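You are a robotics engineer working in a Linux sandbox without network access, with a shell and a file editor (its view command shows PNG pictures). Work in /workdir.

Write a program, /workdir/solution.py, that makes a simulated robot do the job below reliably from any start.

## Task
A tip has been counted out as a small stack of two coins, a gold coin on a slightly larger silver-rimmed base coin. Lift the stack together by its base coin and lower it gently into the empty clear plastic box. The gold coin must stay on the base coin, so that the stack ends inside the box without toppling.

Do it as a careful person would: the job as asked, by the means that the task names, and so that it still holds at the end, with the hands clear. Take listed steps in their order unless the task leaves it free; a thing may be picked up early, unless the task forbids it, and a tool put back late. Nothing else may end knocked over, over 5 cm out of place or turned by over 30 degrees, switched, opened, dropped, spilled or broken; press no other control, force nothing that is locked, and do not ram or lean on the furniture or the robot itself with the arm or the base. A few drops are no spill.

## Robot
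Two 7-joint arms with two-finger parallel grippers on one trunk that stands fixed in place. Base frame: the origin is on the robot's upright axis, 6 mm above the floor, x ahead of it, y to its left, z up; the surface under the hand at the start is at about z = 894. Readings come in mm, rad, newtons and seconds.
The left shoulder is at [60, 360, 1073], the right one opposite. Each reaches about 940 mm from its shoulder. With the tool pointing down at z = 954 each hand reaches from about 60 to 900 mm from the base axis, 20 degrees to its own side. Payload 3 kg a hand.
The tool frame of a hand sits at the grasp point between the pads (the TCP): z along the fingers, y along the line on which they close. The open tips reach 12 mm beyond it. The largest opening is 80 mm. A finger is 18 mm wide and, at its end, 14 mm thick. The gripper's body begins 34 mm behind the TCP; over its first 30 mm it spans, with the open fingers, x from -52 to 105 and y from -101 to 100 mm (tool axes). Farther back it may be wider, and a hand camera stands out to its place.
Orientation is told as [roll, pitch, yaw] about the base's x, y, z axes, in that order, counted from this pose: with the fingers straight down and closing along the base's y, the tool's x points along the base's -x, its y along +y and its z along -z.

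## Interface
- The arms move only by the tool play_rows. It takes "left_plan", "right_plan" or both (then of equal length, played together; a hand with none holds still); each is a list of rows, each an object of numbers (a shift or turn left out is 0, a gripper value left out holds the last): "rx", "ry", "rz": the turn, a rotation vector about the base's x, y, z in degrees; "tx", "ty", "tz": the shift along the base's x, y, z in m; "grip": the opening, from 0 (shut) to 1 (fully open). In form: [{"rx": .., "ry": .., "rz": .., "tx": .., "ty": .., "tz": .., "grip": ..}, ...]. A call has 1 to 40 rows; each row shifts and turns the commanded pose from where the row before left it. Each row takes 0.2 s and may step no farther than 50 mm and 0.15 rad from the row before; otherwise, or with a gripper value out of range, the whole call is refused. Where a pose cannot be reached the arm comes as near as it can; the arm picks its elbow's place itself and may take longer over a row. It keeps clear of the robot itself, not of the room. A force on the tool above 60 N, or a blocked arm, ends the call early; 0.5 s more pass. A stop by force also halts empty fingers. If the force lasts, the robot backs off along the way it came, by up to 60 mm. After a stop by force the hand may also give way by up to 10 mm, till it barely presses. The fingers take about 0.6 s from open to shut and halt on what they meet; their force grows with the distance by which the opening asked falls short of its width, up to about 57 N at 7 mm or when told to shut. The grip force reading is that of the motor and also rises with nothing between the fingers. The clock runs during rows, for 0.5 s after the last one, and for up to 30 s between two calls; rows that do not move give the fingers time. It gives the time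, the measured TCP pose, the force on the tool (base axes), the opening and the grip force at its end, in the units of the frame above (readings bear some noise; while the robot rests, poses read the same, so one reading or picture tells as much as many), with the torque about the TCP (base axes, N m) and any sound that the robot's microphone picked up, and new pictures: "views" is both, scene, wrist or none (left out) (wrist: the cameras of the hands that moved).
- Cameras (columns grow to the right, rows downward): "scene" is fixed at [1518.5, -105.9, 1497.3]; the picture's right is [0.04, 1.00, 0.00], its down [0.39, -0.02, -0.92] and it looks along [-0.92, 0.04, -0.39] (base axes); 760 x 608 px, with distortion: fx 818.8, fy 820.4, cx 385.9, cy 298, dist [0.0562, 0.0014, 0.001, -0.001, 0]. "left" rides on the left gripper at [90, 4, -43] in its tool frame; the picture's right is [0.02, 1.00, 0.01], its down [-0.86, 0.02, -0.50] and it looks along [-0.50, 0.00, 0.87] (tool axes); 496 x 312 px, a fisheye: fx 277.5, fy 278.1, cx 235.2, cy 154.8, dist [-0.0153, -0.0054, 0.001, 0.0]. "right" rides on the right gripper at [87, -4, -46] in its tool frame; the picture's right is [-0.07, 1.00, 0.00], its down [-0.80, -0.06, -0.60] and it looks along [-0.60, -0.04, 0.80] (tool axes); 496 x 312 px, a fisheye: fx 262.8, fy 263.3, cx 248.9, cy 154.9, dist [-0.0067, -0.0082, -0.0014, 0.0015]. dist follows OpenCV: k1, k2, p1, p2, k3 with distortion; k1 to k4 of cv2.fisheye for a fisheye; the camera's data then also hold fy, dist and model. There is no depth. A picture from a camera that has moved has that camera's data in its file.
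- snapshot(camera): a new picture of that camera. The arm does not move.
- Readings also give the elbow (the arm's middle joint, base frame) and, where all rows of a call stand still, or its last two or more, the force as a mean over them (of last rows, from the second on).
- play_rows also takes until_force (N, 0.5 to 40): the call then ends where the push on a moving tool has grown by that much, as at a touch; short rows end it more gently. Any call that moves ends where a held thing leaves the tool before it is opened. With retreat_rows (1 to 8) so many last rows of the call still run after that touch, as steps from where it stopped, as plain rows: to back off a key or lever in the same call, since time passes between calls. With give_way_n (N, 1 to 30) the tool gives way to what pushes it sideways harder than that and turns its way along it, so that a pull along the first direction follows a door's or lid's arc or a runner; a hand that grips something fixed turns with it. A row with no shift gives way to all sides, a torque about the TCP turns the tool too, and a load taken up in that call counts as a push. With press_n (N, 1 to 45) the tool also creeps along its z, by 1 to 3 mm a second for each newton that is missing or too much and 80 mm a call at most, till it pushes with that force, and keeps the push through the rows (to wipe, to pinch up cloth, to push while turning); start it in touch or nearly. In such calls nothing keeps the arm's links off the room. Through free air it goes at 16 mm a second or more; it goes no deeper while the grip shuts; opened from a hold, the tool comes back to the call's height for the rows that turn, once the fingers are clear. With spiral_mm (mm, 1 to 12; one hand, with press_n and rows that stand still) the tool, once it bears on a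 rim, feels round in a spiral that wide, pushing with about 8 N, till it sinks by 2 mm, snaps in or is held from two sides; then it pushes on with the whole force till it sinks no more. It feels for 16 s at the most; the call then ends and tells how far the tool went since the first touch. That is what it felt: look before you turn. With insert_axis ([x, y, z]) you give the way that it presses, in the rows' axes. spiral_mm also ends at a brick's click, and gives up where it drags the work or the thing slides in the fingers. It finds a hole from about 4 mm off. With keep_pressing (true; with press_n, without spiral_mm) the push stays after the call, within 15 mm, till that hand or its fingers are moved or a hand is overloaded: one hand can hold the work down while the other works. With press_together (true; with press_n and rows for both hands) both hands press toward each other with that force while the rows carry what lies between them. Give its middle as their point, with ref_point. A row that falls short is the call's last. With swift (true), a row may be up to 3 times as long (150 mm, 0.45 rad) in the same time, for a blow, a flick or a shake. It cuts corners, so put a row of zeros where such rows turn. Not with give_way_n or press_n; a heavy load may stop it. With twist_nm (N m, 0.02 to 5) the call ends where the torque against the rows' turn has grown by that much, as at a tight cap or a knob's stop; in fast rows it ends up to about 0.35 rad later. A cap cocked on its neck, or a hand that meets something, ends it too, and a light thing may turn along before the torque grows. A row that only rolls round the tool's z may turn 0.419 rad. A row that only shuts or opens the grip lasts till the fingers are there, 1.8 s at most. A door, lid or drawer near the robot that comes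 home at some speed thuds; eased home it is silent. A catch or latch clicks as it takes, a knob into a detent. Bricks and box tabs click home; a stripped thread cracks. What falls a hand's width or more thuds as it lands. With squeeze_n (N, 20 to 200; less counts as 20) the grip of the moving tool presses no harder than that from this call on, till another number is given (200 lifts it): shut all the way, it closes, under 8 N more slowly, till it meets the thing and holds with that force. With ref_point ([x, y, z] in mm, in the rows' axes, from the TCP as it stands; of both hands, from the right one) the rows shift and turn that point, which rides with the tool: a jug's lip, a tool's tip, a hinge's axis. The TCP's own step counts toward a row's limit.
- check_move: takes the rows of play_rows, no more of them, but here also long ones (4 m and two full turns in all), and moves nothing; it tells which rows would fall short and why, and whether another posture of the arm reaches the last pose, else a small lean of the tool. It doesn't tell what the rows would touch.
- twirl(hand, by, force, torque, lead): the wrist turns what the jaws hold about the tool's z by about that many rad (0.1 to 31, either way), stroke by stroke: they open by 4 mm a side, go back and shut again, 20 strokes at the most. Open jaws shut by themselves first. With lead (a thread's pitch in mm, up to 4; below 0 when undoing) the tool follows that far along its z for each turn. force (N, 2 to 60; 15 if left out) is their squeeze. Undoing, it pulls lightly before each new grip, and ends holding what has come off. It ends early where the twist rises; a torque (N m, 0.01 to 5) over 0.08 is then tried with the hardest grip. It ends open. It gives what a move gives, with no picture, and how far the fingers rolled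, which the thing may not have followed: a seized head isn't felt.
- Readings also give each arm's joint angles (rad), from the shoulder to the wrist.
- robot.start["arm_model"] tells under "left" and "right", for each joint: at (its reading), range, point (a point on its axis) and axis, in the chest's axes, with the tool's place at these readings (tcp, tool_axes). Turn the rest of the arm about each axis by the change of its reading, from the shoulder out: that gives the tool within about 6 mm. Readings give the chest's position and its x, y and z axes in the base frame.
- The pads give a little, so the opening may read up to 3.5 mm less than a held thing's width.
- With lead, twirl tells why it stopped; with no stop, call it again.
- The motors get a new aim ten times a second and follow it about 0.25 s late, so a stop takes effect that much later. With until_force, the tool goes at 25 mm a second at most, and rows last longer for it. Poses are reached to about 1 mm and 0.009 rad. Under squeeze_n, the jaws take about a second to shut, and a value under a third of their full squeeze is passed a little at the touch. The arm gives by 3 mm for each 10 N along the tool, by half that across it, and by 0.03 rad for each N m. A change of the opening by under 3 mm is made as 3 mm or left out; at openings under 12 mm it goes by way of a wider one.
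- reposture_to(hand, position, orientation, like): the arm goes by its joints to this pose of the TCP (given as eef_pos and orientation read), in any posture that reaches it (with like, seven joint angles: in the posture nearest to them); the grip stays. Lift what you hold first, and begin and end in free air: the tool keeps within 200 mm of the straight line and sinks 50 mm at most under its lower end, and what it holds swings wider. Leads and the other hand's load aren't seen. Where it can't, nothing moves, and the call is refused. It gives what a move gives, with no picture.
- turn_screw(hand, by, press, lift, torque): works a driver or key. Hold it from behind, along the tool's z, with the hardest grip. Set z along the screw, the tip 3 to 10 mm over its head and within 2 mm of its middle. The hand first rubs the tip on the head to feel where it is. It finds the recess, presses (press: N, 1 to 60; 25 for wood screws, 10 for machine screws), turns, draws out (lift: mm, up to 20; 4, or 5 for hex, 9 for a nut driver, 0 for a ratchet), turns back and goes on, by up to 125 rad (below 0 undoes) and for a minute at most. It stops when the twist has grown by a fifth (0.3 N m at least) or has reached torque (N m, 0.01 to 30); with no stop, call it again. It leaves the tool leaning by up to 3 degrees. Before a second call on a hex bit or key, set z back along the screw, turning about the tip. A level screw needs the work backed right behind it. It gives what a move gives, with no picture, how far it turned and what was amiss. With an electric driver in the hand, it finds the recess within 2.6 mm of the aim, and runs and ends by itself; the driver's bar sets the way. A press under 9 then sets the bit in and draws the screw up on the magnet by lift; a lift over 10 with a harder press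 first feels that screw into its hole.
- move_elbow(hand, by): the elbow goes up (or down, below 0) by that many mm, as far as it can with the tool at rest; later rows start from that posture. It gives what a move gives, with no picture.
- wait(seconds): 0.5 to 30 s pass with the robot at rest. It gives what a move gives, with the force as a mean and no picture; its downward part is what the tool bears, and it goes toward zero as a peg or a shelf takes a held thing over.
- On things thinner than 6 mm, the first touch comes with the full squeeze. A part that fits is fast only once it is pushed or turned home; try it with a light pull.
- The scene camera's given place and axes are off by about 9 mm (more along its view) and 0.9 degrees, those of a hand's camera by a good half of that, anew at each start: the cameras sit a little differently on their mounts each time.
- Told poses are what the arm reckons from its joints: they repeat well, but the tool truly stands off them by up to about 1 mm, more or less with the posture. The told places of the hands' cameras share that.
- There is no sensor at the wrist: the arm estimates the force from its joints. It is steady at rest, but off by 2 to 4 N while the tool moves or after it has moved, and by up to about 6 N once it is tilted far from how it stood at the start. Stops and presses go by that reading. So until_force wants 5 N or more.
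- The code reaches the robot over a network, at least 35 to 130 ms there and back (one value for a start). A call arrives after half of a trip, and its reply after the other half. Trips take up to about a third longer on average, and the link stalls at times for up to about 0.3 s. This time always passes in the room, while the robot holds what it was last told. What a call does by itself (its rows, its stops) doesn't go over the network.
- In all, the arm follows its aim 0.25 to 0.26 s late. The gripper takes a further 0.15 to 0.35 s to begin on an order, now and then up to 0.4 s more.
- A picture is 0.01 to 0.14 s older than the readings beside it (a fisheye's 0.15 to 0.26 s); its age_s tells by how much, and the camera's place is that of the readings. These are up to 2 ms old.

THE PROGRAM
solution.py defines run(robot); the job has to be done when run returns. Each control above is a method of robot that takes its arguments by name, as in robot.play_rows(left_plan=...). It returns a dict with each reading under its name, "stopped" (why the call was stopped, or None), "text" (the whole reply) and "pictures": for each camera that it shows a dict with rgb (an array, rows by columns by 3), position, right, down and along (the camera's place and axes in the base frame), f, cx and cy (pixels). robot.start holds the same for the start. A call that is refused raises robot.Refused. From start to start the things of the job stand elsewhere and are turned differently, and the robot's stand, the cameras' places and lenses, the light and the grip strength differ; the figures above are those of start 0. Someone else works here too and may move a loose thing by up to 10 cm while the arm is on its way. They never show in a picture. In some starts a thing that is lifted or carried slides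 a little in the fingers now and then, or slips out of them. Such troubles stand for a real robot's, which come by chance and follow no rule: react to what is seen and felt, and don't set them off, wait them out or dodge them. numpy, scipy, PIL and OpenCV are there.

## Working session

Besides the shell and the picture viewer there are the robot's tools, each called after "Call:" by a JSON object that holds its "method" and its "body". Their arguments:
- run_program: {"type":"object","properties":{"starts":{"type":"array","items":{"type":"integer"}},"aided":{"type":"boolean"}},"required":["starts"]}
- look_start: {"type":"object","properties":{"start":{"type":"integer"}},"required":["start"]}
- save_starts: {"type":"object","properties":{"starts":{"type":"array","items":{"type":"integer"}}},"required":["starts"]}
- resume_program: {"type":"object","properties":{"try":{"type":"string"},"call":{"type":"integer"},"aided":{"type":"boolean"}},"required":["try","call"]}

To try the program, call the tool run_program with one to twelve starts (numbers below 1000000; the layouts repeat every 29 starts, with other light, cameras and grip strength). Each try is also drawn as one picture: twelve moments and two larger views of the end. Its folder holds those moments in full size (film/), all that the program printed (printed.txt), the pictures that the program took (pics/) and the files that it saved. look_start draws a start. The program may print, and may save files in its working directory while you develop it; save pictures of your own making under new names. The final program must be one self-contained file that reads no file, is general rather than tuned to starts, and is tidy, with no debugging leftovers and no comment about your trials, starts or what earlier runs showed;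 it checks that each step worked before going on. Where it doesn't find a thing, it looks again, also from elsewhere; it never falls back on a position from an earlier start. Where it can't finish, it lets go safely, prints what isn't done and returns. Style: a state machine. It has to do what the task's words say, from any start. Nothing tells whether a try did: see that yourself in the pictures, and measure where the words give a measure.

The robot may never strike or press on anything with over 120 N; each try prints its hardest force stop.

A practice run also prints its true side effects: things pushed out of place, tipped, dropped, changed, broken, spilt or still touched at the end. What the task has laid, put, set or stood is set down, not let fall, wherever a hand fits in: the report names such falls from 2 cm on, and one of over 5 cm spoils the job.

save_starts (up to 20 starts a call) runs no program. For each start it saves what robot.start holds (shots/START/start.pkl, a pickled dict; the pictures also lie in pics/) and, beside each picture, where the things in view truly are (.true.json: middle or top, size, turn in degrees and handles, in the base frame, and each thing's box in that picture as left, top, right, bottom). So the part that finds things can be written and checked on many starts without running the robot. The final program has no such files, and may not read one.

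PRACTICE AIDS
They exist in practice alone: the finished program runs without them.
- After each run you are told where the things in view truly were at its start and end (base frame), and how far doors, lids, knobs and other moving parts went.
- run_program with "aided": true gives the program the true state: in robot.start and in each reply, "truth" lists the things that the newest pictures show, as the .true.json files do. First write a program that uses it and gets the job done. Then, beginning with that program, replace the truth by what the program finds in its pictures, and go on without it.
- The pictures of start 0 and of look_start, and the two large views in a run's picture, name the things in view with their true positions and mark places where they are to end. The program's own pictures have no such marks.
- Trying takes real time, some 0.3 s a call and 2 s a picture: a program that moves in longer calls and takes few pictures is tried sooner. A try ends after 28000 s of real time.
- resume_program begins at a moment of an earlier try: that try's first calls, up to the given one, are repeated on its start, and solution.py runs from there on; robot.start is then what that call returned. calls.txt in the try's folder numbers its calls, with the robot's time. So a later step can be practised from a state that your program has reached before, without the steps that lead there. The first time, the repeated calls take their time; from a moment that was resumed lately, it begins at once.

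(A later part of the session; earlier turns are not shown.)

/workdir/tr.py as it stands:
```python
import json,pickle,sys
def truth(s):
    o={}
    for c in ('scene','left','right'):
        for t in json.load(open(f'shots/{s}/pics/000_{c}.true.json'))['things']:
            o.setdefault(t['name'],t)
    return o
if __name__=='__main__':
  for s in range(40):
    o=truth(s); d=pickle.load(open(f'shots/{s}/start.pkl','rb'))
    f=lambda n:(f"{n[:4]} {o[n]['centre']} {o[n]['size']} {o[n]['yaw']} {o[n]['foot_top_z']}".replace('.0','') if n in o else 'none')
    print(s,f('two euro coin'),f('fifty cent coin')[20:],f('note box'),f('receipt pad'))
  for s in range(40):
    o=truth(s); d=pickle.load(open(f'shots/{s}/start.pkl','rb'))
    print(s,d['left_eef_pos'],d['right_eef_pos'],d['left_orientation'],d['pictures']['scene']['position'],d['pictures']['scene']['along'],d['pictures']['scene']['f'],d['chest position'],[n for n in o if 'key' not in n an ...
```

View /workdir/v/sc0.png

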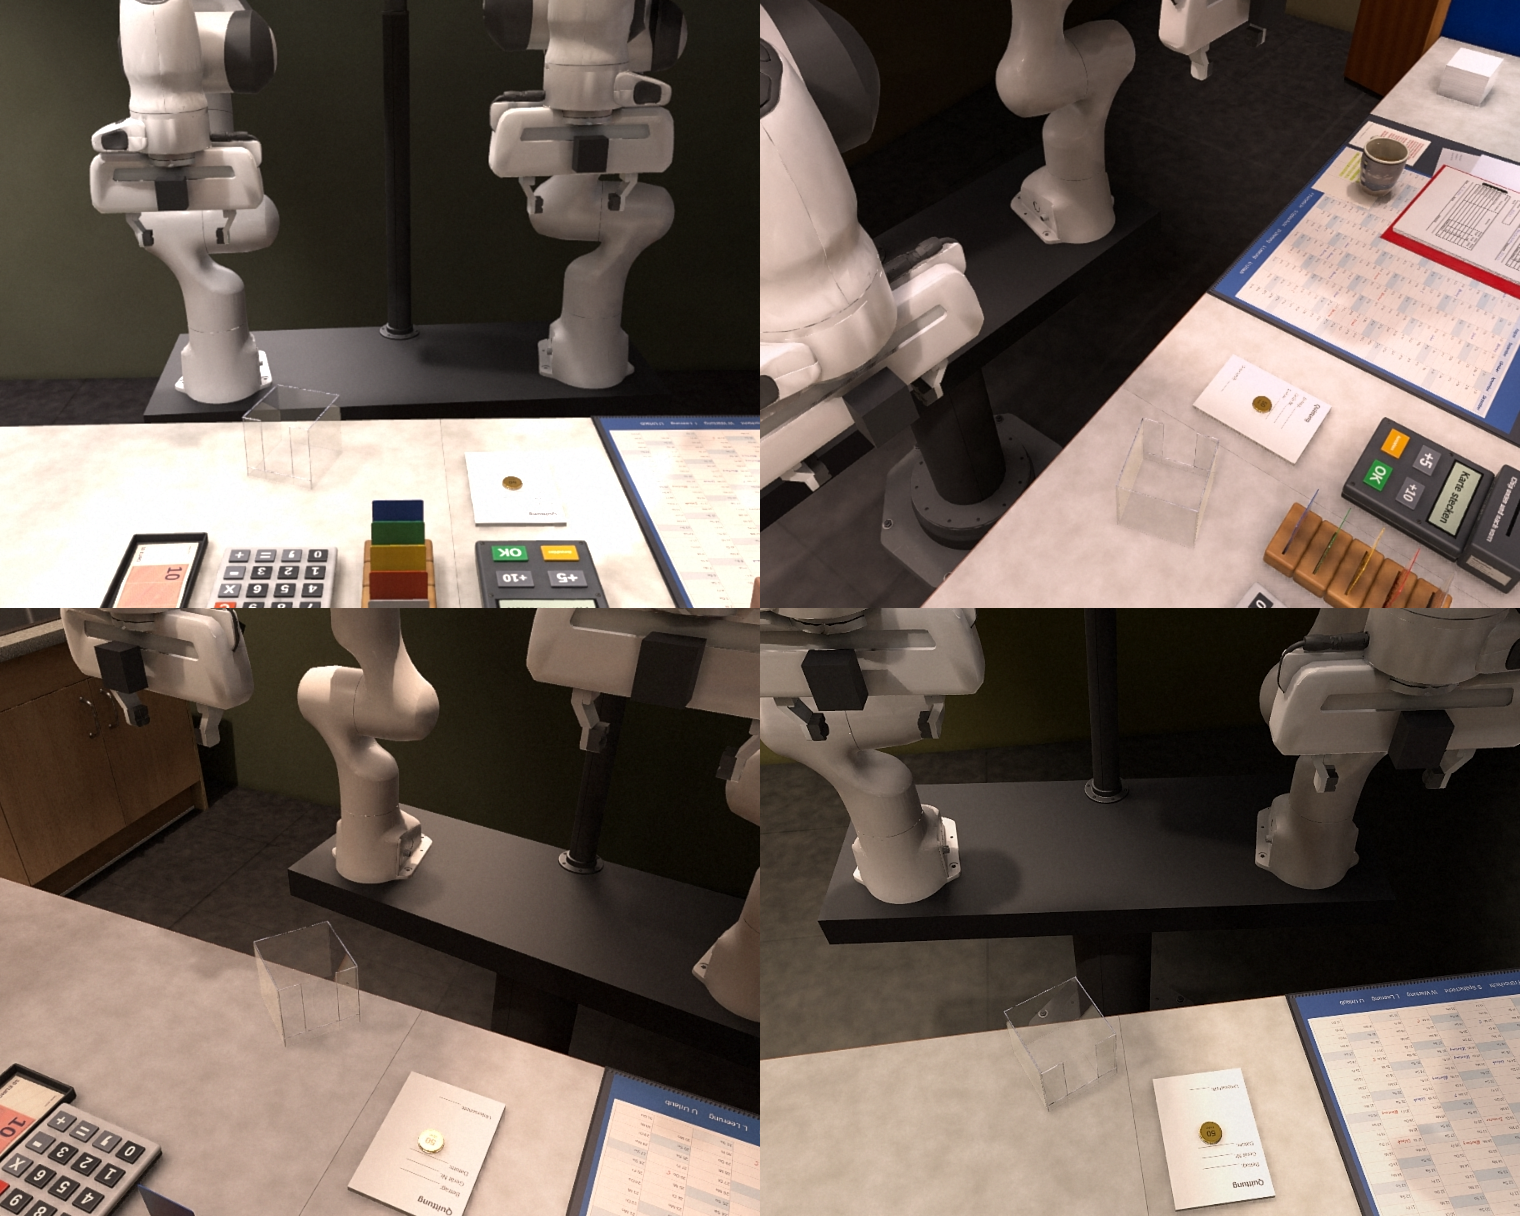

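View /workdir/v/w0.png

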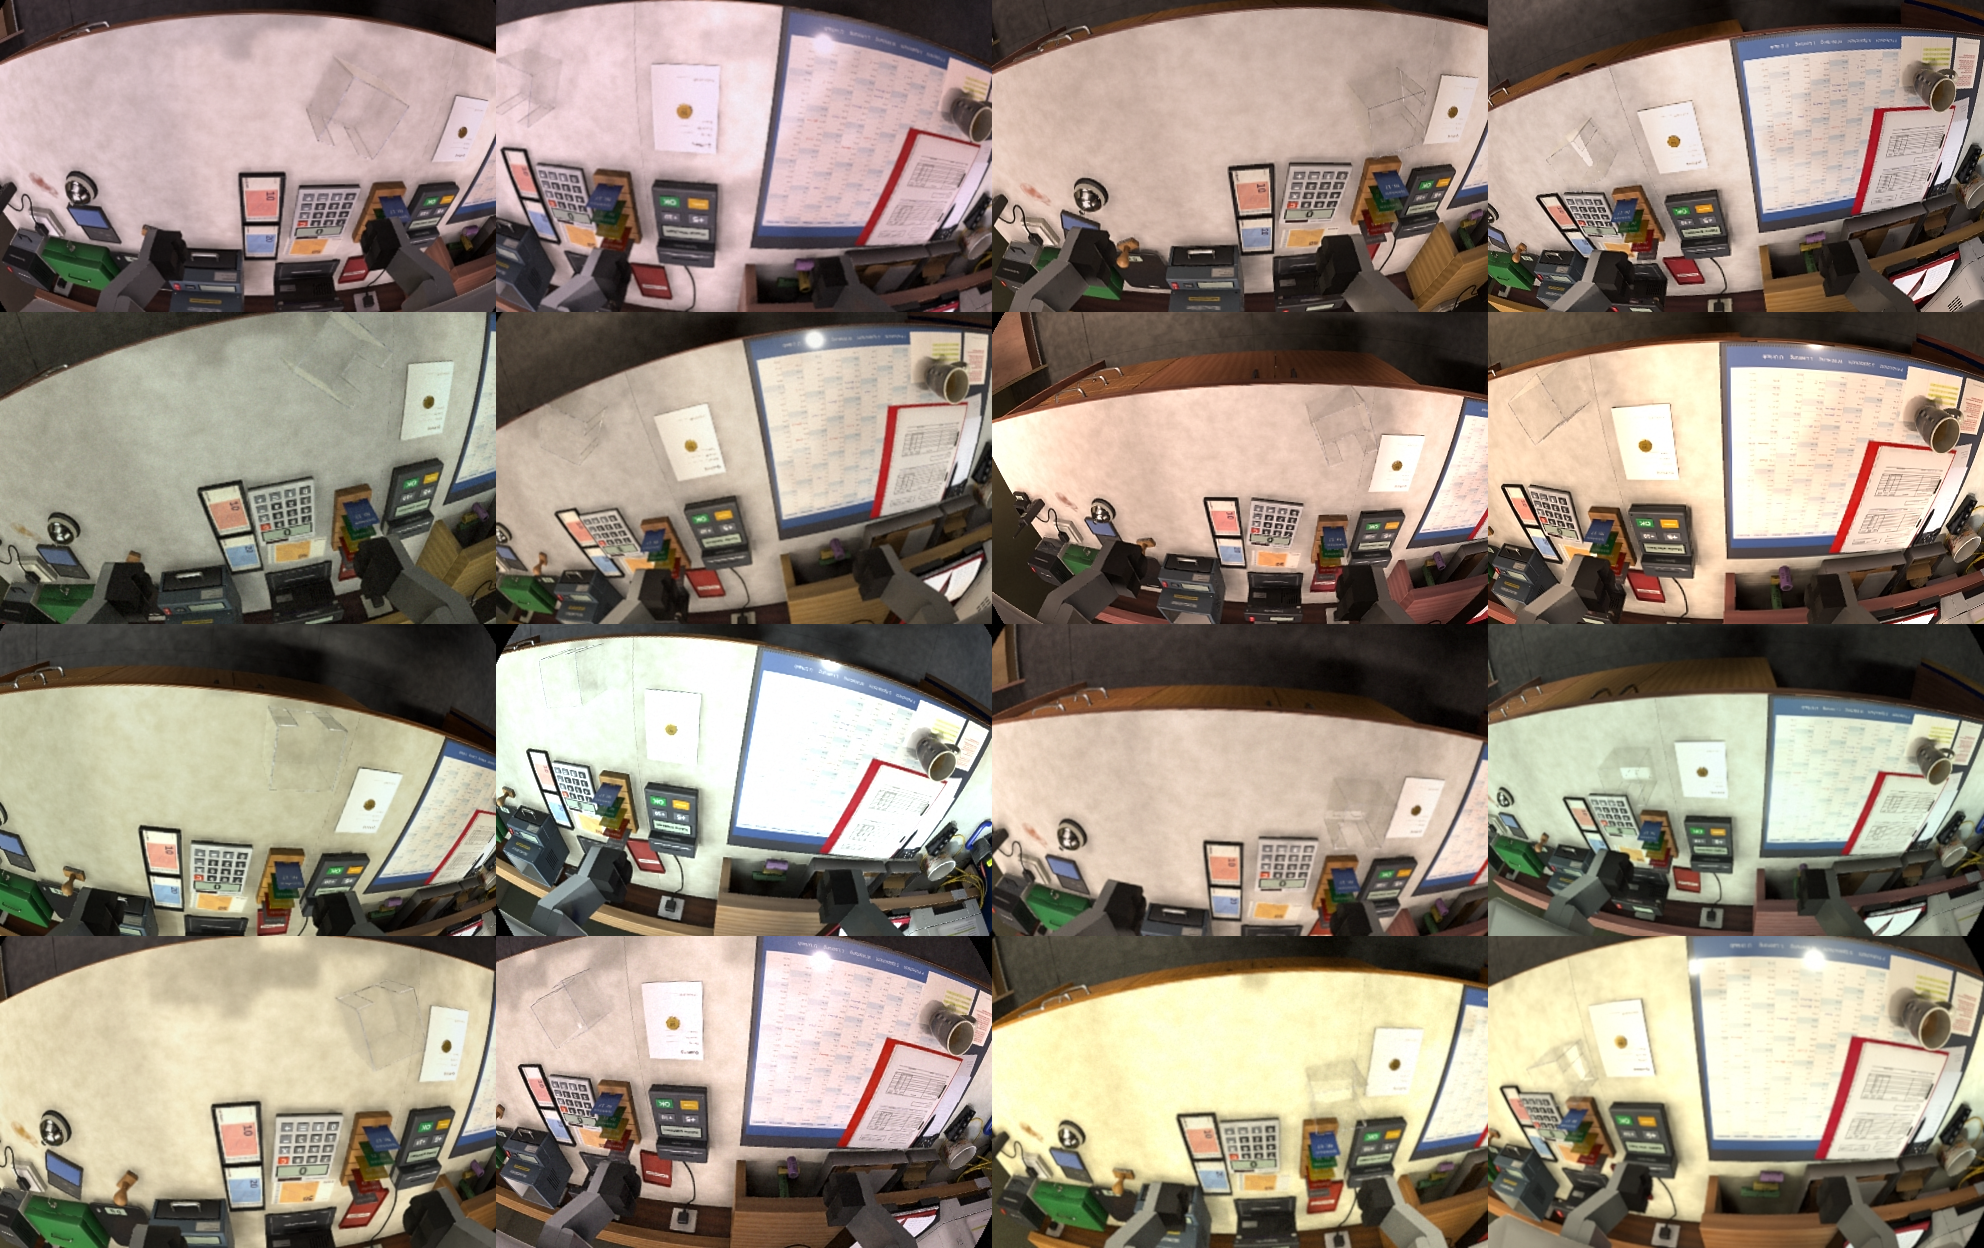

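```bash
cd /workdir; python -c "
from PIL import Image
import json
from tr import truth
S=[1,2,3,6,7,8,10,11,13,14,15,16,18,23,28,31,33,36,37,39]
W=Image.new('RGB',(400*5,400*4))
for i,s in enumerate(S):
    t=[t for t in json.load(open(f'shots/{s}/pics/000_scene.true.json'))['things'] if t['name']=='note box']
    if not t or 'box' not in t[0]: continue
    b=t[0]['box']; cx,cy=(b[0]+b[2])//2,(b[1]+b[3])//2; r=max(b[2]-b[0],b[3]-b[1])//2+8
    W.paste(Image.open(f'shots/{s}/pics/000_scene.png').crop((cx-r,cy-r,cx+r,cy+r)).resize((400,400),Image.LANCZOS),(400*(i%5),400*(i//5)))
W.save('v/b.png')
"
```

```text
(no output)
```

View /workdir/v/b.png

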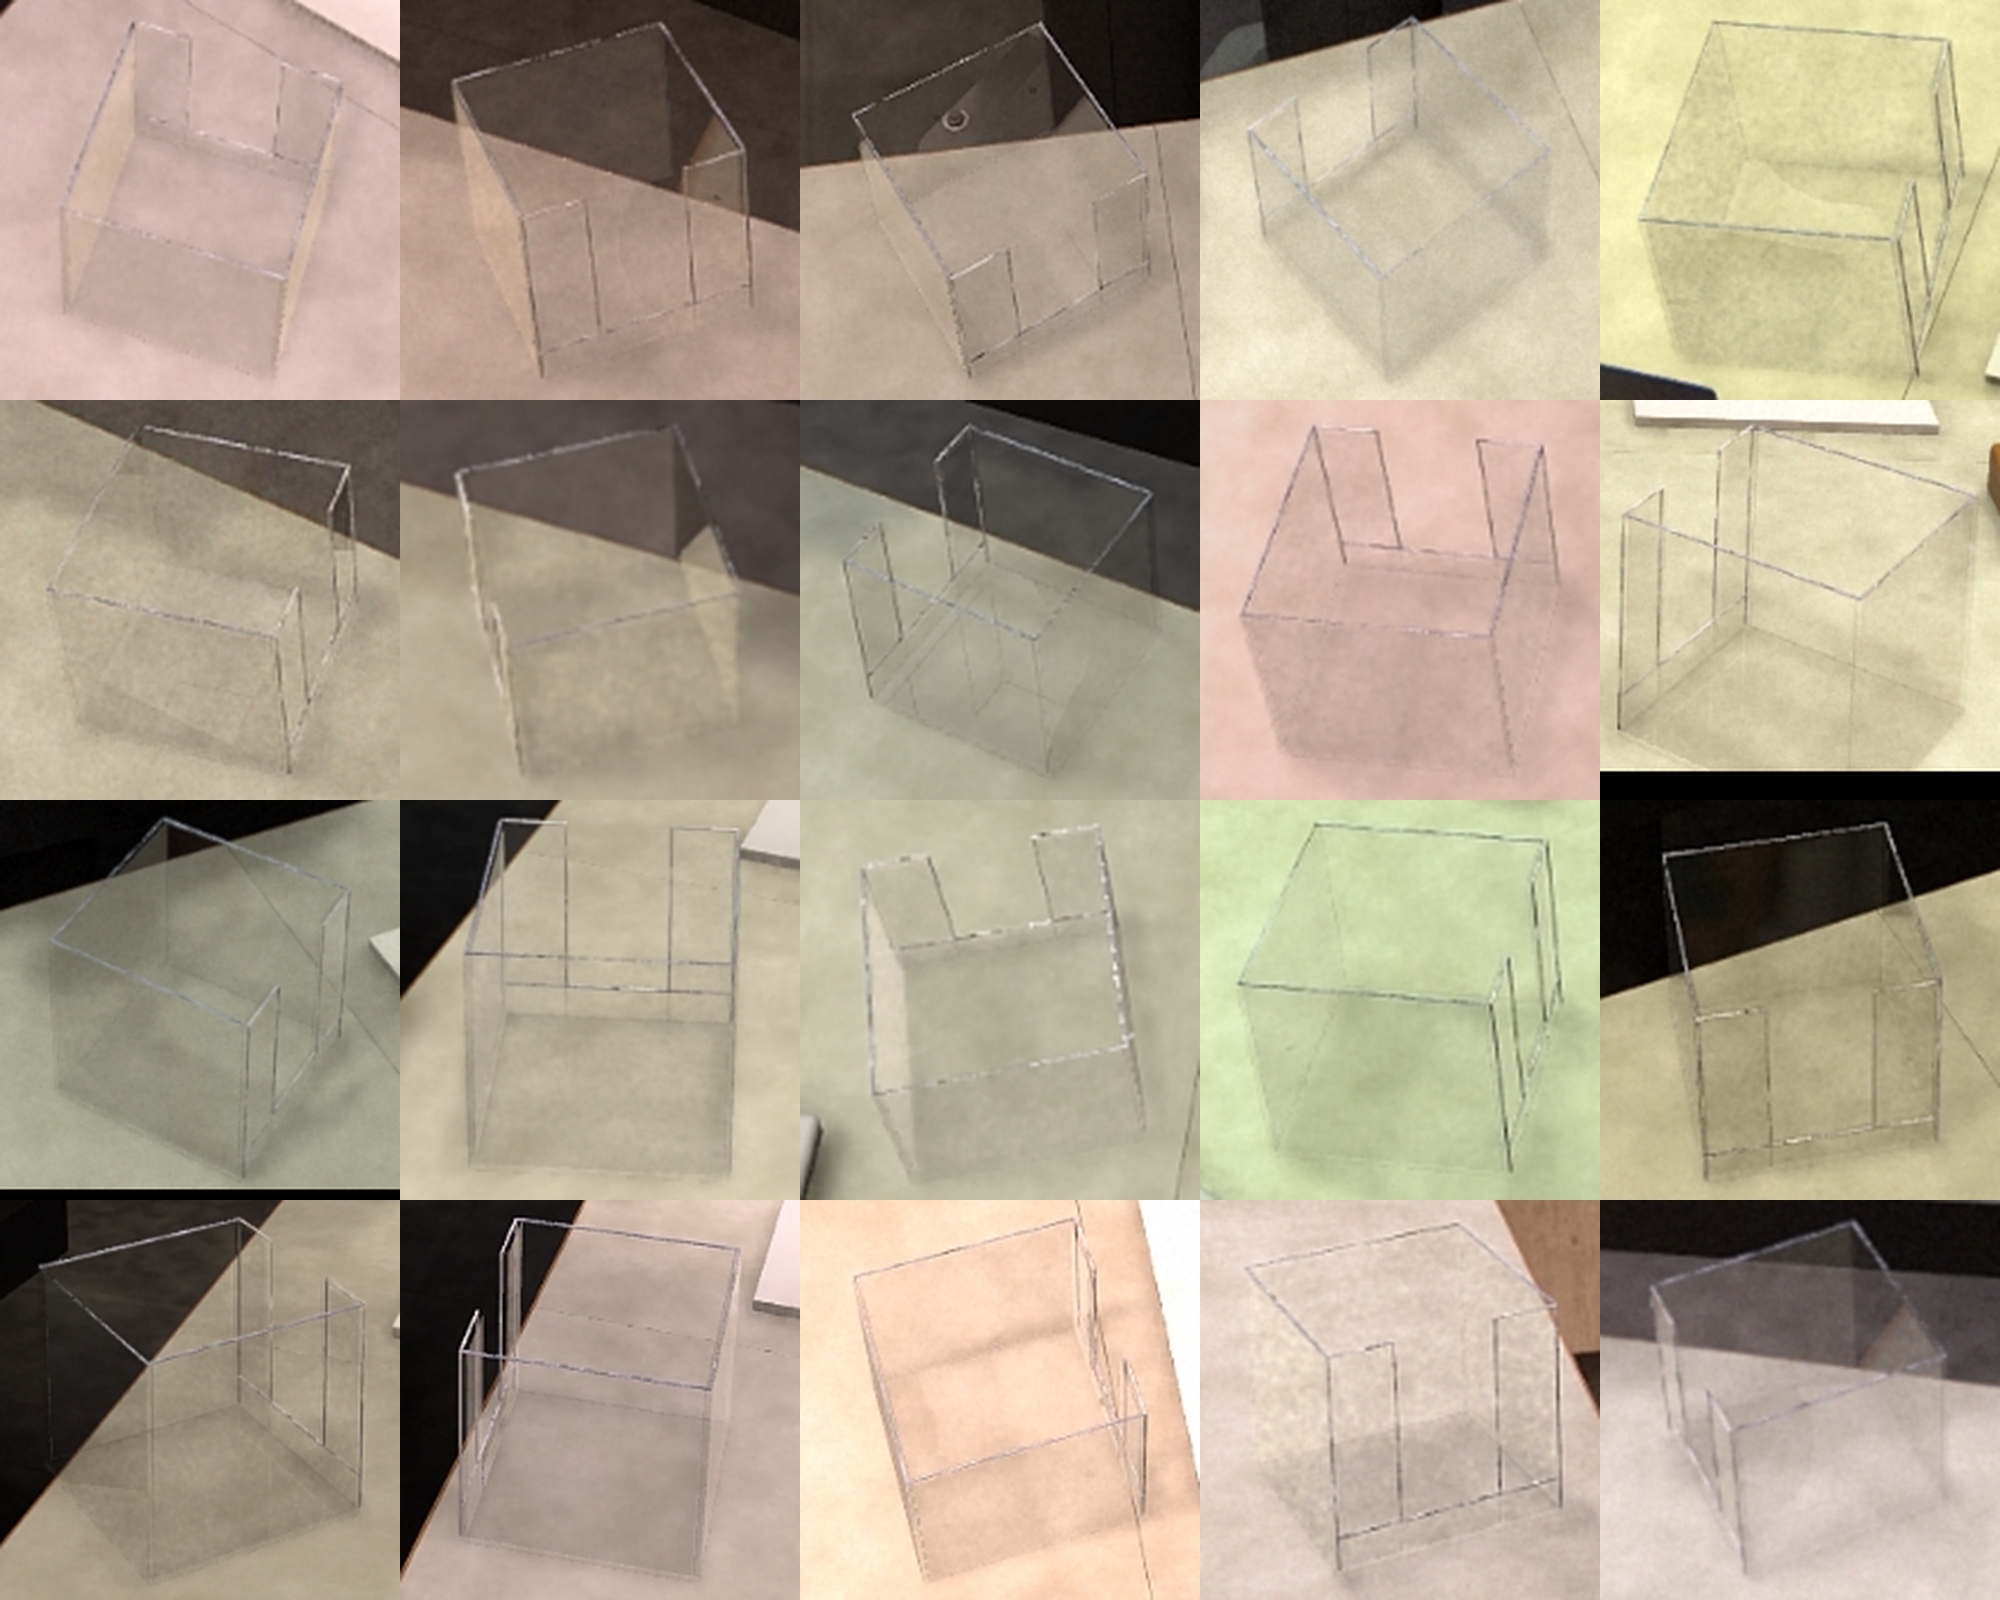

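```bash
cd /workdir; cat > lib0.py <<'E'
import numpy as np, pickle, time
from scipy.spatial.transform import Rotation as Rot
R0=np.diag([-1.,1,-1])
class Arm:
    def __init__(s,robot,side):
        s.r=robot; s.side=side; s.last=robot.start
    def g(s,k): return np.array(s.last[s.side+'_'+k])
    @property
    def pos(s): return s.g('eef_pos')
    @property
    def rot(s): return Rot.from_euler('xyz',s.g('orientation'))
    def play(s,rows,tag='',**k):
        s.last=s.r.play_rows(**{s.side+'_plan':rows},**k)
        print(tag,s.side,'t',s.last['t'],s.pos,s.g('orientation'),'F',s.g('wrist_force'),'M',s.g('moment'),'w',s.g('grip_width'),s.g('grip_force'),s.last['stopped'])
        return s.last
    def go(s,p,rot=None,grip=None,step=40,hold=0,tag='',**k):
        d=np.array(p,float)-s.pos
        if rot is None: rv=np.zeros(3)
        else:
            if np.isscalar(rot): rot=Rot.from_euler('z',rot,degrees=True)
            rv=(rot*s.rot.inv()).as_rotvec()
        n=int(max(1,np.ceil(np.linalg.norm(d)/step),np.ceil(np.linalg.norm(rv)/0.14)))
        row=dict(zip(('tx','ty','tz','rx','ry','rz'),map(float,np.r_[d/1000/n,np.degrees(rv)/n])))
        if grip is not None: row['grip']=grip/80
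        return s.play([dict(row) for _ in range(n)]+[{'tx':0.}]*hold,tag=tag+' ->'+str(np.round(p,1)),**k)
def truth(rep,name):
    for t in (rep['truth']['things'] if isinstance(rep['truth'],dict) else rep['truth']):
        if t['name']==name: return t
E
cat lib0.py > solution.py; cat >> solution.py <<'E'
def run(robot):
    print(type(robot.start['truth']))
    c=truth(robot.start,'two euro coin'); b=truth(robot.start,'note box'); print(c,b)
    a=Arm(robot,'left')
    C=np.array(c['centre']); B=np.array(b['centre'])
    def show(r):
        for n in('two euro coin','fifty cent coin','note box'): print('   ',truth(r,n))
    a.go(C+[0,0,150],0,views='wrist')
    a.go(C+[0,0,60],0,grip=40,views='wrist')
    a.go(C+[0,0,20],0,views='both')
    a.go(C+[0,0,5],0,step=1,until_force=5,tag='touch')
    a.play([{'tx':0}]*3,tag='still',views='both')
    a.play([{'tz':0.0005}]+[{'tx':0}]*3,tag='up.5')
    a.play([{'tz':0.0005}]+[{'tx':0}]*3,tag='up.5')
    show(a.play([{'grip':0}]+[{'tx':0}]*3,tag='shut',squeeze_n=20,views='both'))
    show(a.go(a.pos+[0,0,20],step=5,views='both'))
    a.go(a.pos+[0,0,100],step=20)
    yaw=(b['yaw']+45+45)%90-45
    top=b['foot_top_z'][1]
    show(a.go([B[0],B[1],top+40],yaw,step=20,views='both'))
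    a.go([B[0],B[1],top-20],yaw,step=5,until_force=6,views='both')
    show(a.go([B[0],B[1],top-45],yaw,step=1,until_force=5,views='both'))
    a.play([{'tz':0.002}]+[{'tx':0}]*3,tag='up')
    show(a.play([{'grip':32/80}]+[{'tx':0}]*3,tag='open',views='both'))
    show(a.go(a.pos+[0,0,100],step=10,views='both'))
    print(a.last['text'])
E
```

```text
(no output)
```

Call:
{"method": "run_program", "body": {"starts": [2], "aided": true}}

```text
start 2: the program ran to its end; ended at 33 s after 16 calls; force stops 0; side effects: tub coin was pushed out of place; picture: runs/003_start2/film.png
truly, at the start (base frame, mm): two euro coin middle [678.0, 116.0, 915.0], turned -83.0 degrees; note box middle [589.0, -98.0, 951.0], turned 57.0 degrees; plus key middle [850.0, -197.0, 927.0], slid to -0.0 (shut 0.0, open 2.0); equals key middle [847.0, -169.0, 927.0], slid to -0.0 (shut 0.0, open 2.0); comma key middle [844.0, -141.0, 927.0], slid to -0.0 (shut 0.0, open 2.0); zero key middle [840.0, -114.0, 927.0], slid to -0.0 (shut 0.0, open 2.0); fifty cent coin middle [678.0, 116.0, 917.0], turned -83.0 degrees; minus key middle [876.0, -194.0, 927.0], slid to -0.0 (shut 0.0, open 2.0); three key middle [873.0, -166.0, 927.0], slid to -0.0 (shut 0.0, open 2.0); receipt pad middle [678.0, 116.0, 910.0], turned -83.0 degrees; two key middle [869.0, -138.0, 927.0], slid to -0.0 (shut 0.0, open 2.0); one key middle [866.0, -111.0, 927.0], slid to -0.0 (shut 0.0, open 2.0); times key middle [902.0, -191.0, 927.0], slid to -0.0 (shut 0.0, open 2.0); six key middle [899.0, -163.0, 927.0], slid to -0.0 (shut 0.0, open 2.0); ten euro banknote middle [890.0, -260.0, 912.0], its own corners [[833.0, -302.0, 912.0], [958.0, -283.0, 912.0], [948.0, -217.0, 912.0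], [823.0, -236.0, 912.0]], 100% lying open; five key middle [895.0, -135.0, 927.0], slid to -0.0 (shut 0.0, open 2.0)
truly, at the end (base frame, mm): 
truly, parts that move: plus key slides from 0 (shut) to 2 (open) mm: -0 at the start, -0 to -0 on the way, -0 at the end; equals key slides from 0 (shut) to 2 (open) mm: -0 at the start, -0 to -0 on the way, -0 at the end; comma key slides from 0 (shut) to 2 (open) mm: -0 at the start, -0 to -0 on the way, -0 at the end; zero key slides from 0 (shut) to 2 (open) mm: -0 at the start, -0 to -0 on the way, -0 at the end; minus key slides from 0 (shut) to 2 (open) mm: -0 at the start, -0 to -0 on the way, -0 at the end; three key slides from 0 (shut) to 2 (open) mm: -0 at the start, -0 to -0 on the way, -0 at the end; two key slides from 0 (shut) to 2 (open) mm: -0 at the start, -0 to -0 on the way, -0 at the end; one key slides from 0 (shut) to 2 (open) mm: -0 at the start, -0 to -0 on the way, -0 at the end
 'yaw': -78.0, 'tilt': 0, 'foot_top_z': [934.0, 936.0]}
    {'name': 'fifty cent coin', 'centre': [678.0, 116.0, 937.0], 'size': [24.0, 24.0, 2.0], 'yaw': -78.0, 'tilt': 0, 'foot_top_z': [936.0, 938.0]}
    {'name': 'note box', 'centre': [589.0, -98.0, 951.0], 'size': [92.0, 92.0, 88.0], 'yaw': 57.0, 'tilt': 0, 'foot_top_z': [907.0, 995.0]}
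 ->[ 678.   116.4 1046.9] left t 17.8 [ 678.2  116.3 1047.5] [0.    0.002 0.   ] F [-0.1  0.6 -0.3] M [ 0.05  0.07 -0.07] w 24.5 15.8 None
 ->[ 589.  -98. 1035.] left t 20.3 [ 610.7  -45.3 1037.9] [ 0.    -0.002  0.155] F [ 0.8 -0.7 -0.9] M [ 0.16  0.25 -0.12] w 11.2 0.0 stopped in row 10 (left hand): the held thing left the tool; the commanded pose is now the measured one
    None
    None
    None
 ->[589. -98. 975.] left t 24.3 [588.6 -97.7 974.7] [ 0.002 -0.002  0.211] F [1.6 0.2 1.4] M [0.12 0.48 0.14] w 0.0 6.8 None
 ->[589. -98. 950.] left t 28.6 [589.1 -98.1 961.4] [ 0.    -0.004  0.211] F [ 0.6 -0.3  0.2] M [0.07 0.18 0.07] w 0.0 6.6 stopped in row 18 (left hand): the force on the tool changed by as much as was asked; the commanded pose now lies on the row's line, as far along as the tool got
    None
    None
    None
up left t 30.0 [589.3 -97.8 963.5] [ 0.    -0.002  0.211] F [-0.1  0.8 -1. ] M [-0.06  0.12  0.06] w 0.0 6.5 None
open left t 31.8 [589.3 -97.8 963.5] [ 0.    -0.002  0.211] F [-0.2  0.9 -0.9] M [-0.08  0.11  0.06] w 31.9 0.0 None
    None
    None
    None
 ->[ 589.3  -97.8 1063.5] left t 33.4 [ 588.1  -98.  1001.9] [ 0.    -0.002  0.211] F [ 0.4 -1.  -1.2] M [0.17 0.15 0.1 ] w 31.9 0.1 None
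    None
    None
    None
t: 33.4
left_eef_pos: [588.1, -98.0, 1001.9]
left_orientation: [0.0, -0.002, 0.211]
left_wrist_force: [0.4, -1.0, -1.2]
left_moment: [0.17, 0.15, 0.1]
left_grip_width: 31.9
left_grip_force: 0.1
left_joint angles: [0.552, 0.534, 0.206, 1.503, -0.117, 1.115, 0.991]
left_elbow: [247.2, 224.9, 1304.1]
left hand out of reach, approached as far as the arm can: row 5 (row 5: the arm would meet the other arm; short by 10.0 mm and 0.0 rad)
right_eef_pos: [601.6, -228.3, 1241.9]
right_orientation: [0.0, 0.002, 0.0]
right_wrist_force: [0.3, -0.3, -0.7]
right_moment: [0.18, -0.03, 0.03]
right_grip_width: 80.0
right_grip_force: 0.1
right_joint angles: [0.148, -0.003, 0.089, 1.634, 0.0, 1.513, 0.239]
right_elbow: [139.0, -340.9, 1388.9]
left joints allow a turn about the tool's z of: [5.061, 0.0]
chest position: [0.0, -0.1, 1073.0]
chest axes: [[1.0, 0.0, 0.0], [0.0, 1.0, 0.0], [0.0, 0.0, 1.0]]
```

```bash
cd /workdir; cut -c1-230 runs/003_start2/printed.txt | head -30; ls runs/003_start2 runs/003_start2/*/; head -c 600 runs/003_start2/calls.txt
```

```text
<class 'list'>
{'name': 'two euro coin', 'centre': [678.0, 116.0, 915.0], 'size': [26.0, 26.0, 2.0], 'yaw': -83.0, 'tilt': 0, 'foot_top_z': [913.0, 916.0]} {'name': 'note box', 'centre': [589.0, -98.0, 951.0], 'size': [92.0, 92.0, 88.0], 'yaw': 
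 ->[ 678.  116. 1065.] left t 2.2 [ 678.   115.8 1065.9] [0. 0. 0.] F [-0.8  0.7  0.5] M [-0.11 -0.1   0.01] w 80.0 0.0 None
 ->[678. 116. 975.] left t 3.4 [677.6 115.6 974.5] [0. 0. 0.] F [-0.9  0.2  0.1] M [0.07 0.07 0.09] w 40.0 0.1 None
 ->[678. 116. 935.] left t 4.4 [677.7 116.5 934.7] [0. 0. 0.] F [0.3 0.4 0.2] M [0.12 0.32 0.17] w 40.0 0.1 None
touch ->[678. 116. 920.] left t 7.7 [677.9 116.4 925.9] [0. 0. 0.] F [-0.1  0.5 -0.2] M [-0.03  0.21  0.03] w 40.0 0.0 stopped in row 13 (left hand): the force on the tool changed by as much as was asked; the commanded pose now li
still left t 8.9 [677.9 116.3 925.9] [0. 0. 0.] F [-0.2  0.5 -0.2] M [-0.02  0.22  0.03] w 40.0 0.1 None
up.5 left t 10.3 [677.9 116.3 925.9] [0. 0. 0.] F [-0.5  0.3 -0.4] M [-0.01  0.2   0.02] w 40.0 0.0 None
up.5 left t 11.7 [677.8 116.3 927. ] [0. 0. 0.] F [ 0.1  0.8 -0.7] M [-0.09  0.26  0.02] w 40.0 0.0 None
shut left t 14.3 [677.8 116.4 926.9] [0. 0. 0.] F [-0.1  0.9 -0.6] M [-0.1   0.24  0.02] w 24.5 15.7 None
    {'name': 'two euro coin', 'centre': [678.0, 116.0, 915.0], 'size': [26.0, 26.0, 2.0], 'yaw': -78.0, 'tilt': 0, 'foot_top_z': [913.0, 916.0]}
    {'name': 'fifty cent coin', 'centre': [678.0, 116.0, 917.0], 'size': [24.0, 24.0, 2.0], 'yaw': -78.0, 'tilt': 0, 'foot_top_z': [916.0, 918.0]}
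    {'name': 'note box', 'centre': [589.0, -98.0, 951.0], 'size': [92.0, 92.0, 88.0], 'yaw': 57.0, 'tilt': 0, 'foot_top_z': [907.0, 995.0]}
 ->[677.8 116.4 946.9] left t 15.8 [678.  116.4 946.9] [ 0.    -0.002  0.   ] F [-1.2  0.  -0.5] M [-0.06  0.11 -0.12] w 24.5 16.2 None
    {'name': 'two euro coin', 'centre': [678.0, 116.0, 935.0], 'size': [26.0, 26.0, 2.0], 'yaw': -78.0, 'tilt': 0, 'foot_top_z': [934.0, 936.0]}
    {'name': 'fifty cent coin', 'centre': [678.0, 116.0, 937.0], 'size': [24.0, 24.0, 2.0], 'yaw': -78.0, 'tilt': 0, 'foot_top_z': [936.0, 938.0]}
    {'name': 'note box', 'centre': [589.0, -98.0, 951.0], 'size': [92.0, 92.0, 88.0], 'yaw': 57.0, 'tilt': 0, 'foot_top_z': [907.0, 995.0]}
 ->[ 678.   116.4 1046.9] left t 17.8 [ 678.2  116.3 1047.5] [0.    0.002 0.   ] F [-0.1  0.6 -0.3] M [ 0.05  0.07 -0.07] w 24.5 15.8 None
 ->[ 589.  -98. 1035.] left t 20.3 [ 610.7  -45.3 1037.9] [ 0.    -0.002  0.155] F [ 0.8 -0.7 -0.9] M [ 0.16  0.25 -0.12] w 11.2 0.0 stopped in row 10 (left hand): the held thing left the tool; the commanded pose is now the measur
    None
    None
    None
 ->[589. -98. 975.] left t 24.3 [588.6 -97.7 974.7] [ 0.002 -0.002  0.211] F [1.6 0.2 1.4] M [0.12 0.48 0.14] w 0.0 6.8 None
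 ->[589. -98. 950.] left t 28.6 [589.1 -98.1 961.4] [ 0.    -0.004  0.211] F [ 0.6 -0.3  0.2] M [0.07 0.18 0.07] w 0.0 6.6 stopped in row 18 (left hand): the force on the tool changed by as much as was asked; the commanded pose no
    None
    None
    None
up left t 30.0 [589.3 -97.8 963.5] [ 0.    -0.002  0.211] F [-0.1  0.8 -1. ] M [-0.06  0.12  0.06] w 0.0 6.5 None
open left t 31.8 [589.3 -97.8 963.5] [ 0.    -0.002  0.211] F [-0.2  0.9 -0.9] M [-0.08  0.11  0.06] w 31.9 0.0 None
    None
runs/003_start2:
calls.txt
film
film.png
pics
printed.txt
solution.py

runs/003_start2/film/:
00_0s.png
01_4s.png
02_9s.png
03_14s.png
04_16s.png
05_20s.png
06_20s.png
07_24s.png
08_29s.png
09_32s.png
10_33s.png
11_33s.png

runs/003_start2/pics/:
000_left.json
000_left.png
000_right.json
000_right.png
000_scene.json
000_scene.png
001_left.json
001_left.png
002_left.json
002_left.png
003_left.json
003_left.png
003_scene.json
003_scene.png
005_left.json
005_left.png
005_scene.json
005_scene.png
008_left.json
008_left.png
008_scene.json
008_scene.png
009_left.json
009_left.png
009_scene.json
009_scene.png
011_left.json
011_left.png
011_scene.json
011_scene.png
012_left.json
012_left.png
012_scene.json
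012_scene.png
013_left.json
013_left.png
013_scene.json
013_scene.png
015_left.json
015_left.png
015_scene.json
015_scene.png
016_left.json
016_left.png
016_scene.json
016_scene.png
1 2.2 s play_rows
2 3.4 s play_rows
3 4.4 s play_rows
4 7.7 s play_rows
5 8.9 s play_rows
6 10.3 s play_rows
7 11.7 s play_rows
8 14.3 s play_rows
9 15.8 s play_rows
10 17.8 s play_rows
11 20.3 s play_rows
12 24.3 s play_rows
13 28.6 s play_rows
14 30.0 s play_rows
15 31.8 s play_rows
16 33.4 s play_rows
```

View /workdir/runs/003_start2/film.png

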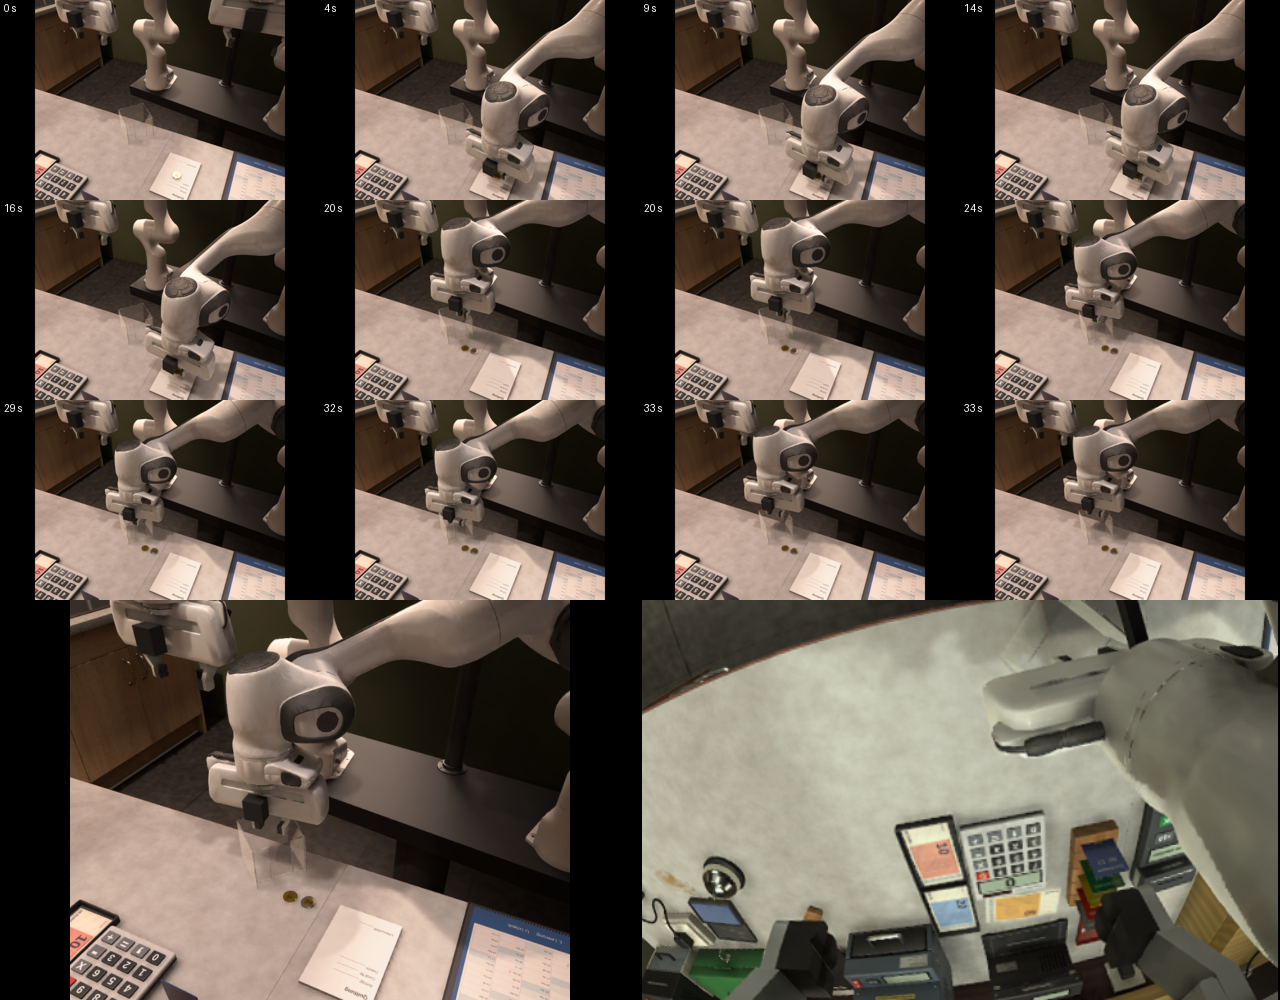

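```bash
cd /workdir; cat > mont.py <<'E'
import sys
from PIL import Image, ImageDraw
out,cols,sc=sys.argv[1],int(sys.argv[2]),float(sys.argv[3]); fs=sys.argv[4:]
ims=[Image.open(f).convert('RGB') for f in fs]
ims=[i.resize((int(i.width*sc),int(i.height*sc)),Image.LANCZOS) for i in ims]
w=max(i.width for i in ims);h=max(i.height for i in ims)
W=Image.new('RGB',(w*cols,h*((len(ims)+cols-1)//cols)))
for k,i in enumerate(ims):
    ImageDraw.Draw(i).text((3,3),fs[k].replace('runs/','').replace('pics/',''),fill=(255,0,255))
    W.paste(i,(w*(k%cols),h*(k//cols)))
W.save(out)
E
python mont.py v/m.png 2 1.6 runs/003_start2/pics/0{01,02,05,09,11,13}_left.png
```

```text
(no output)
```

View /workdir/v/m.png

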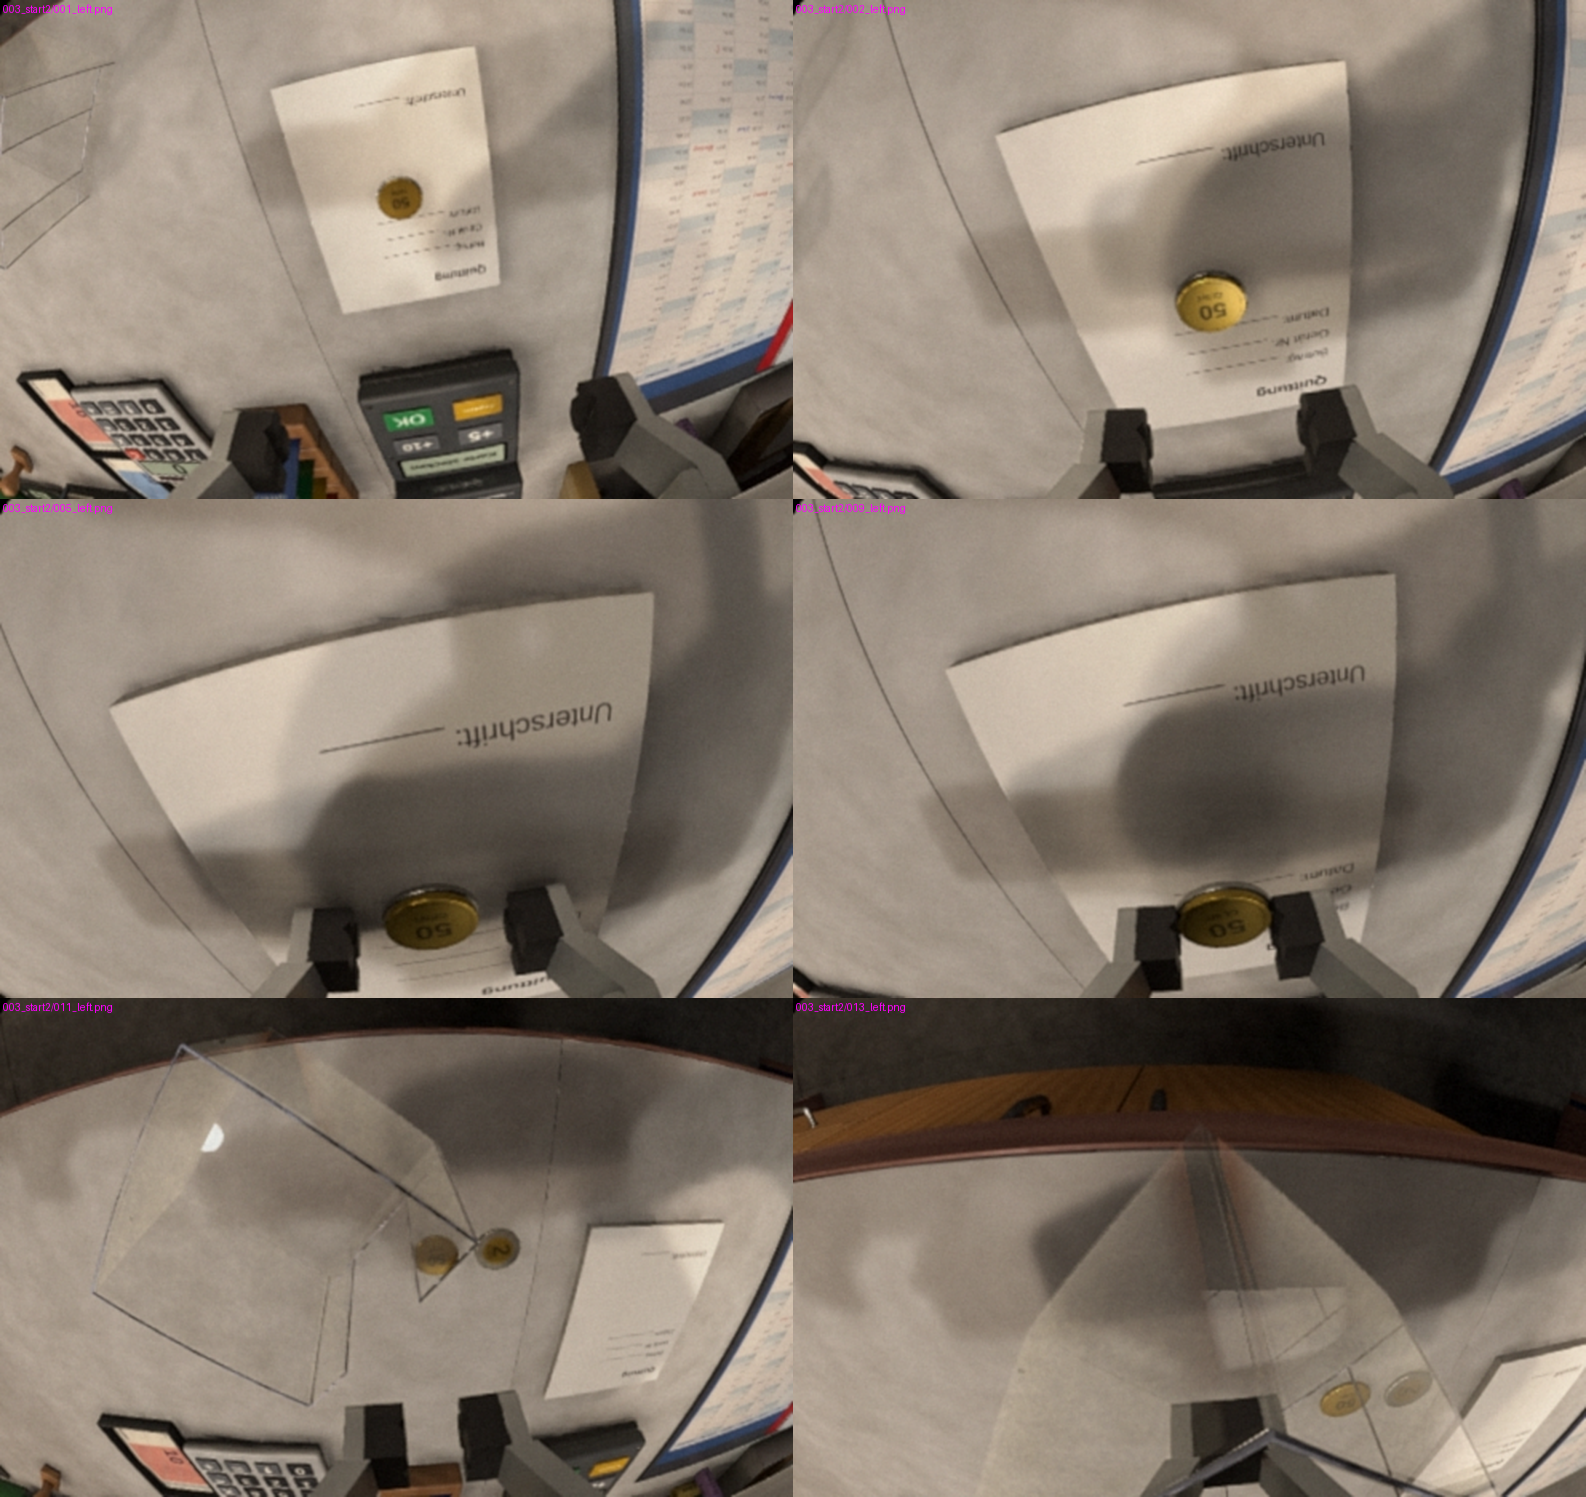

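```bash
cd /workdir; cat lib0.py > solution.py; cat >> solution.py <<'E'
def run(robot):
    c=truth(robot.start,'two euro coin'); b=truth(robot.start,'note box')
    a=Arm(robot,'left'); o=Arm(robot,'right')
    C=np.array(c['centre']); B=np.array(b['centre'])
    def show(r):
        for n in('two euro coin','fifty cent coin'):
            t=truth(r,n); print('   ',t and (t['centre'],t['yaw'],t['tilt']))
    a.go(C+[0,0,20],0,grip=40)
    a.go(C+[0,0,5],0,step=1,until_force=5,tag='touch')
    show(a.play([{'grip':0}]+[{'tx':0}]*3,tag='shut',squeeze_n=20,views='wrist'))
    show(a.go(a.pos+[0,0,5],step=5,views='wrist'))
    for i in range(2): show(a.play([{'tx':0}]*40,views='wrist'))
    show(a.play([{'tx':0.01},{'tx':0.01},{'tx':-.01},{'tx':-.01}]*8,views='wrist'))
    o.go([400,-400,1250])
    a.last=o.last
    top=b['foot_top_z'][1]
    show(a.go([*a.pos[:2],top+25],step=10,views='wrist'))
    yaw=(b['yaw']+45+45)%90-45
    show(a.go([B[0],B[1],top+25],yaw,step=10,views='wrist'))
    a.go([B[0],B[1],top-25],yaw,step=5,until_force=6,views='both')
    show(a.go([B[0],B[1],top-45],yaw,step=1,until_force=5,views='both'))
    show(a.play([{'grip':32/80}]+[{'tx':0}]*3,tag='open',views='both'))
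    show(a.go(a.pos+[0,0,100],step=10,views='both'))
    a.go([550,40,1200],Rot.from_euler('x',-60,degrees=True),grip=50)
    o.last=a.last
    o.go([600,-30,1150],Rot.from_euler('x',70,degrees=True),views='wrist')
    a.last=o.last
    a.go([550,20,1160],Rot.from_euler('x',-50,degrees=True),grip=80)
    robot.snapshot(camera='right')
    robot.snapshot(camera='left')
E
```

```text
(no output)
```

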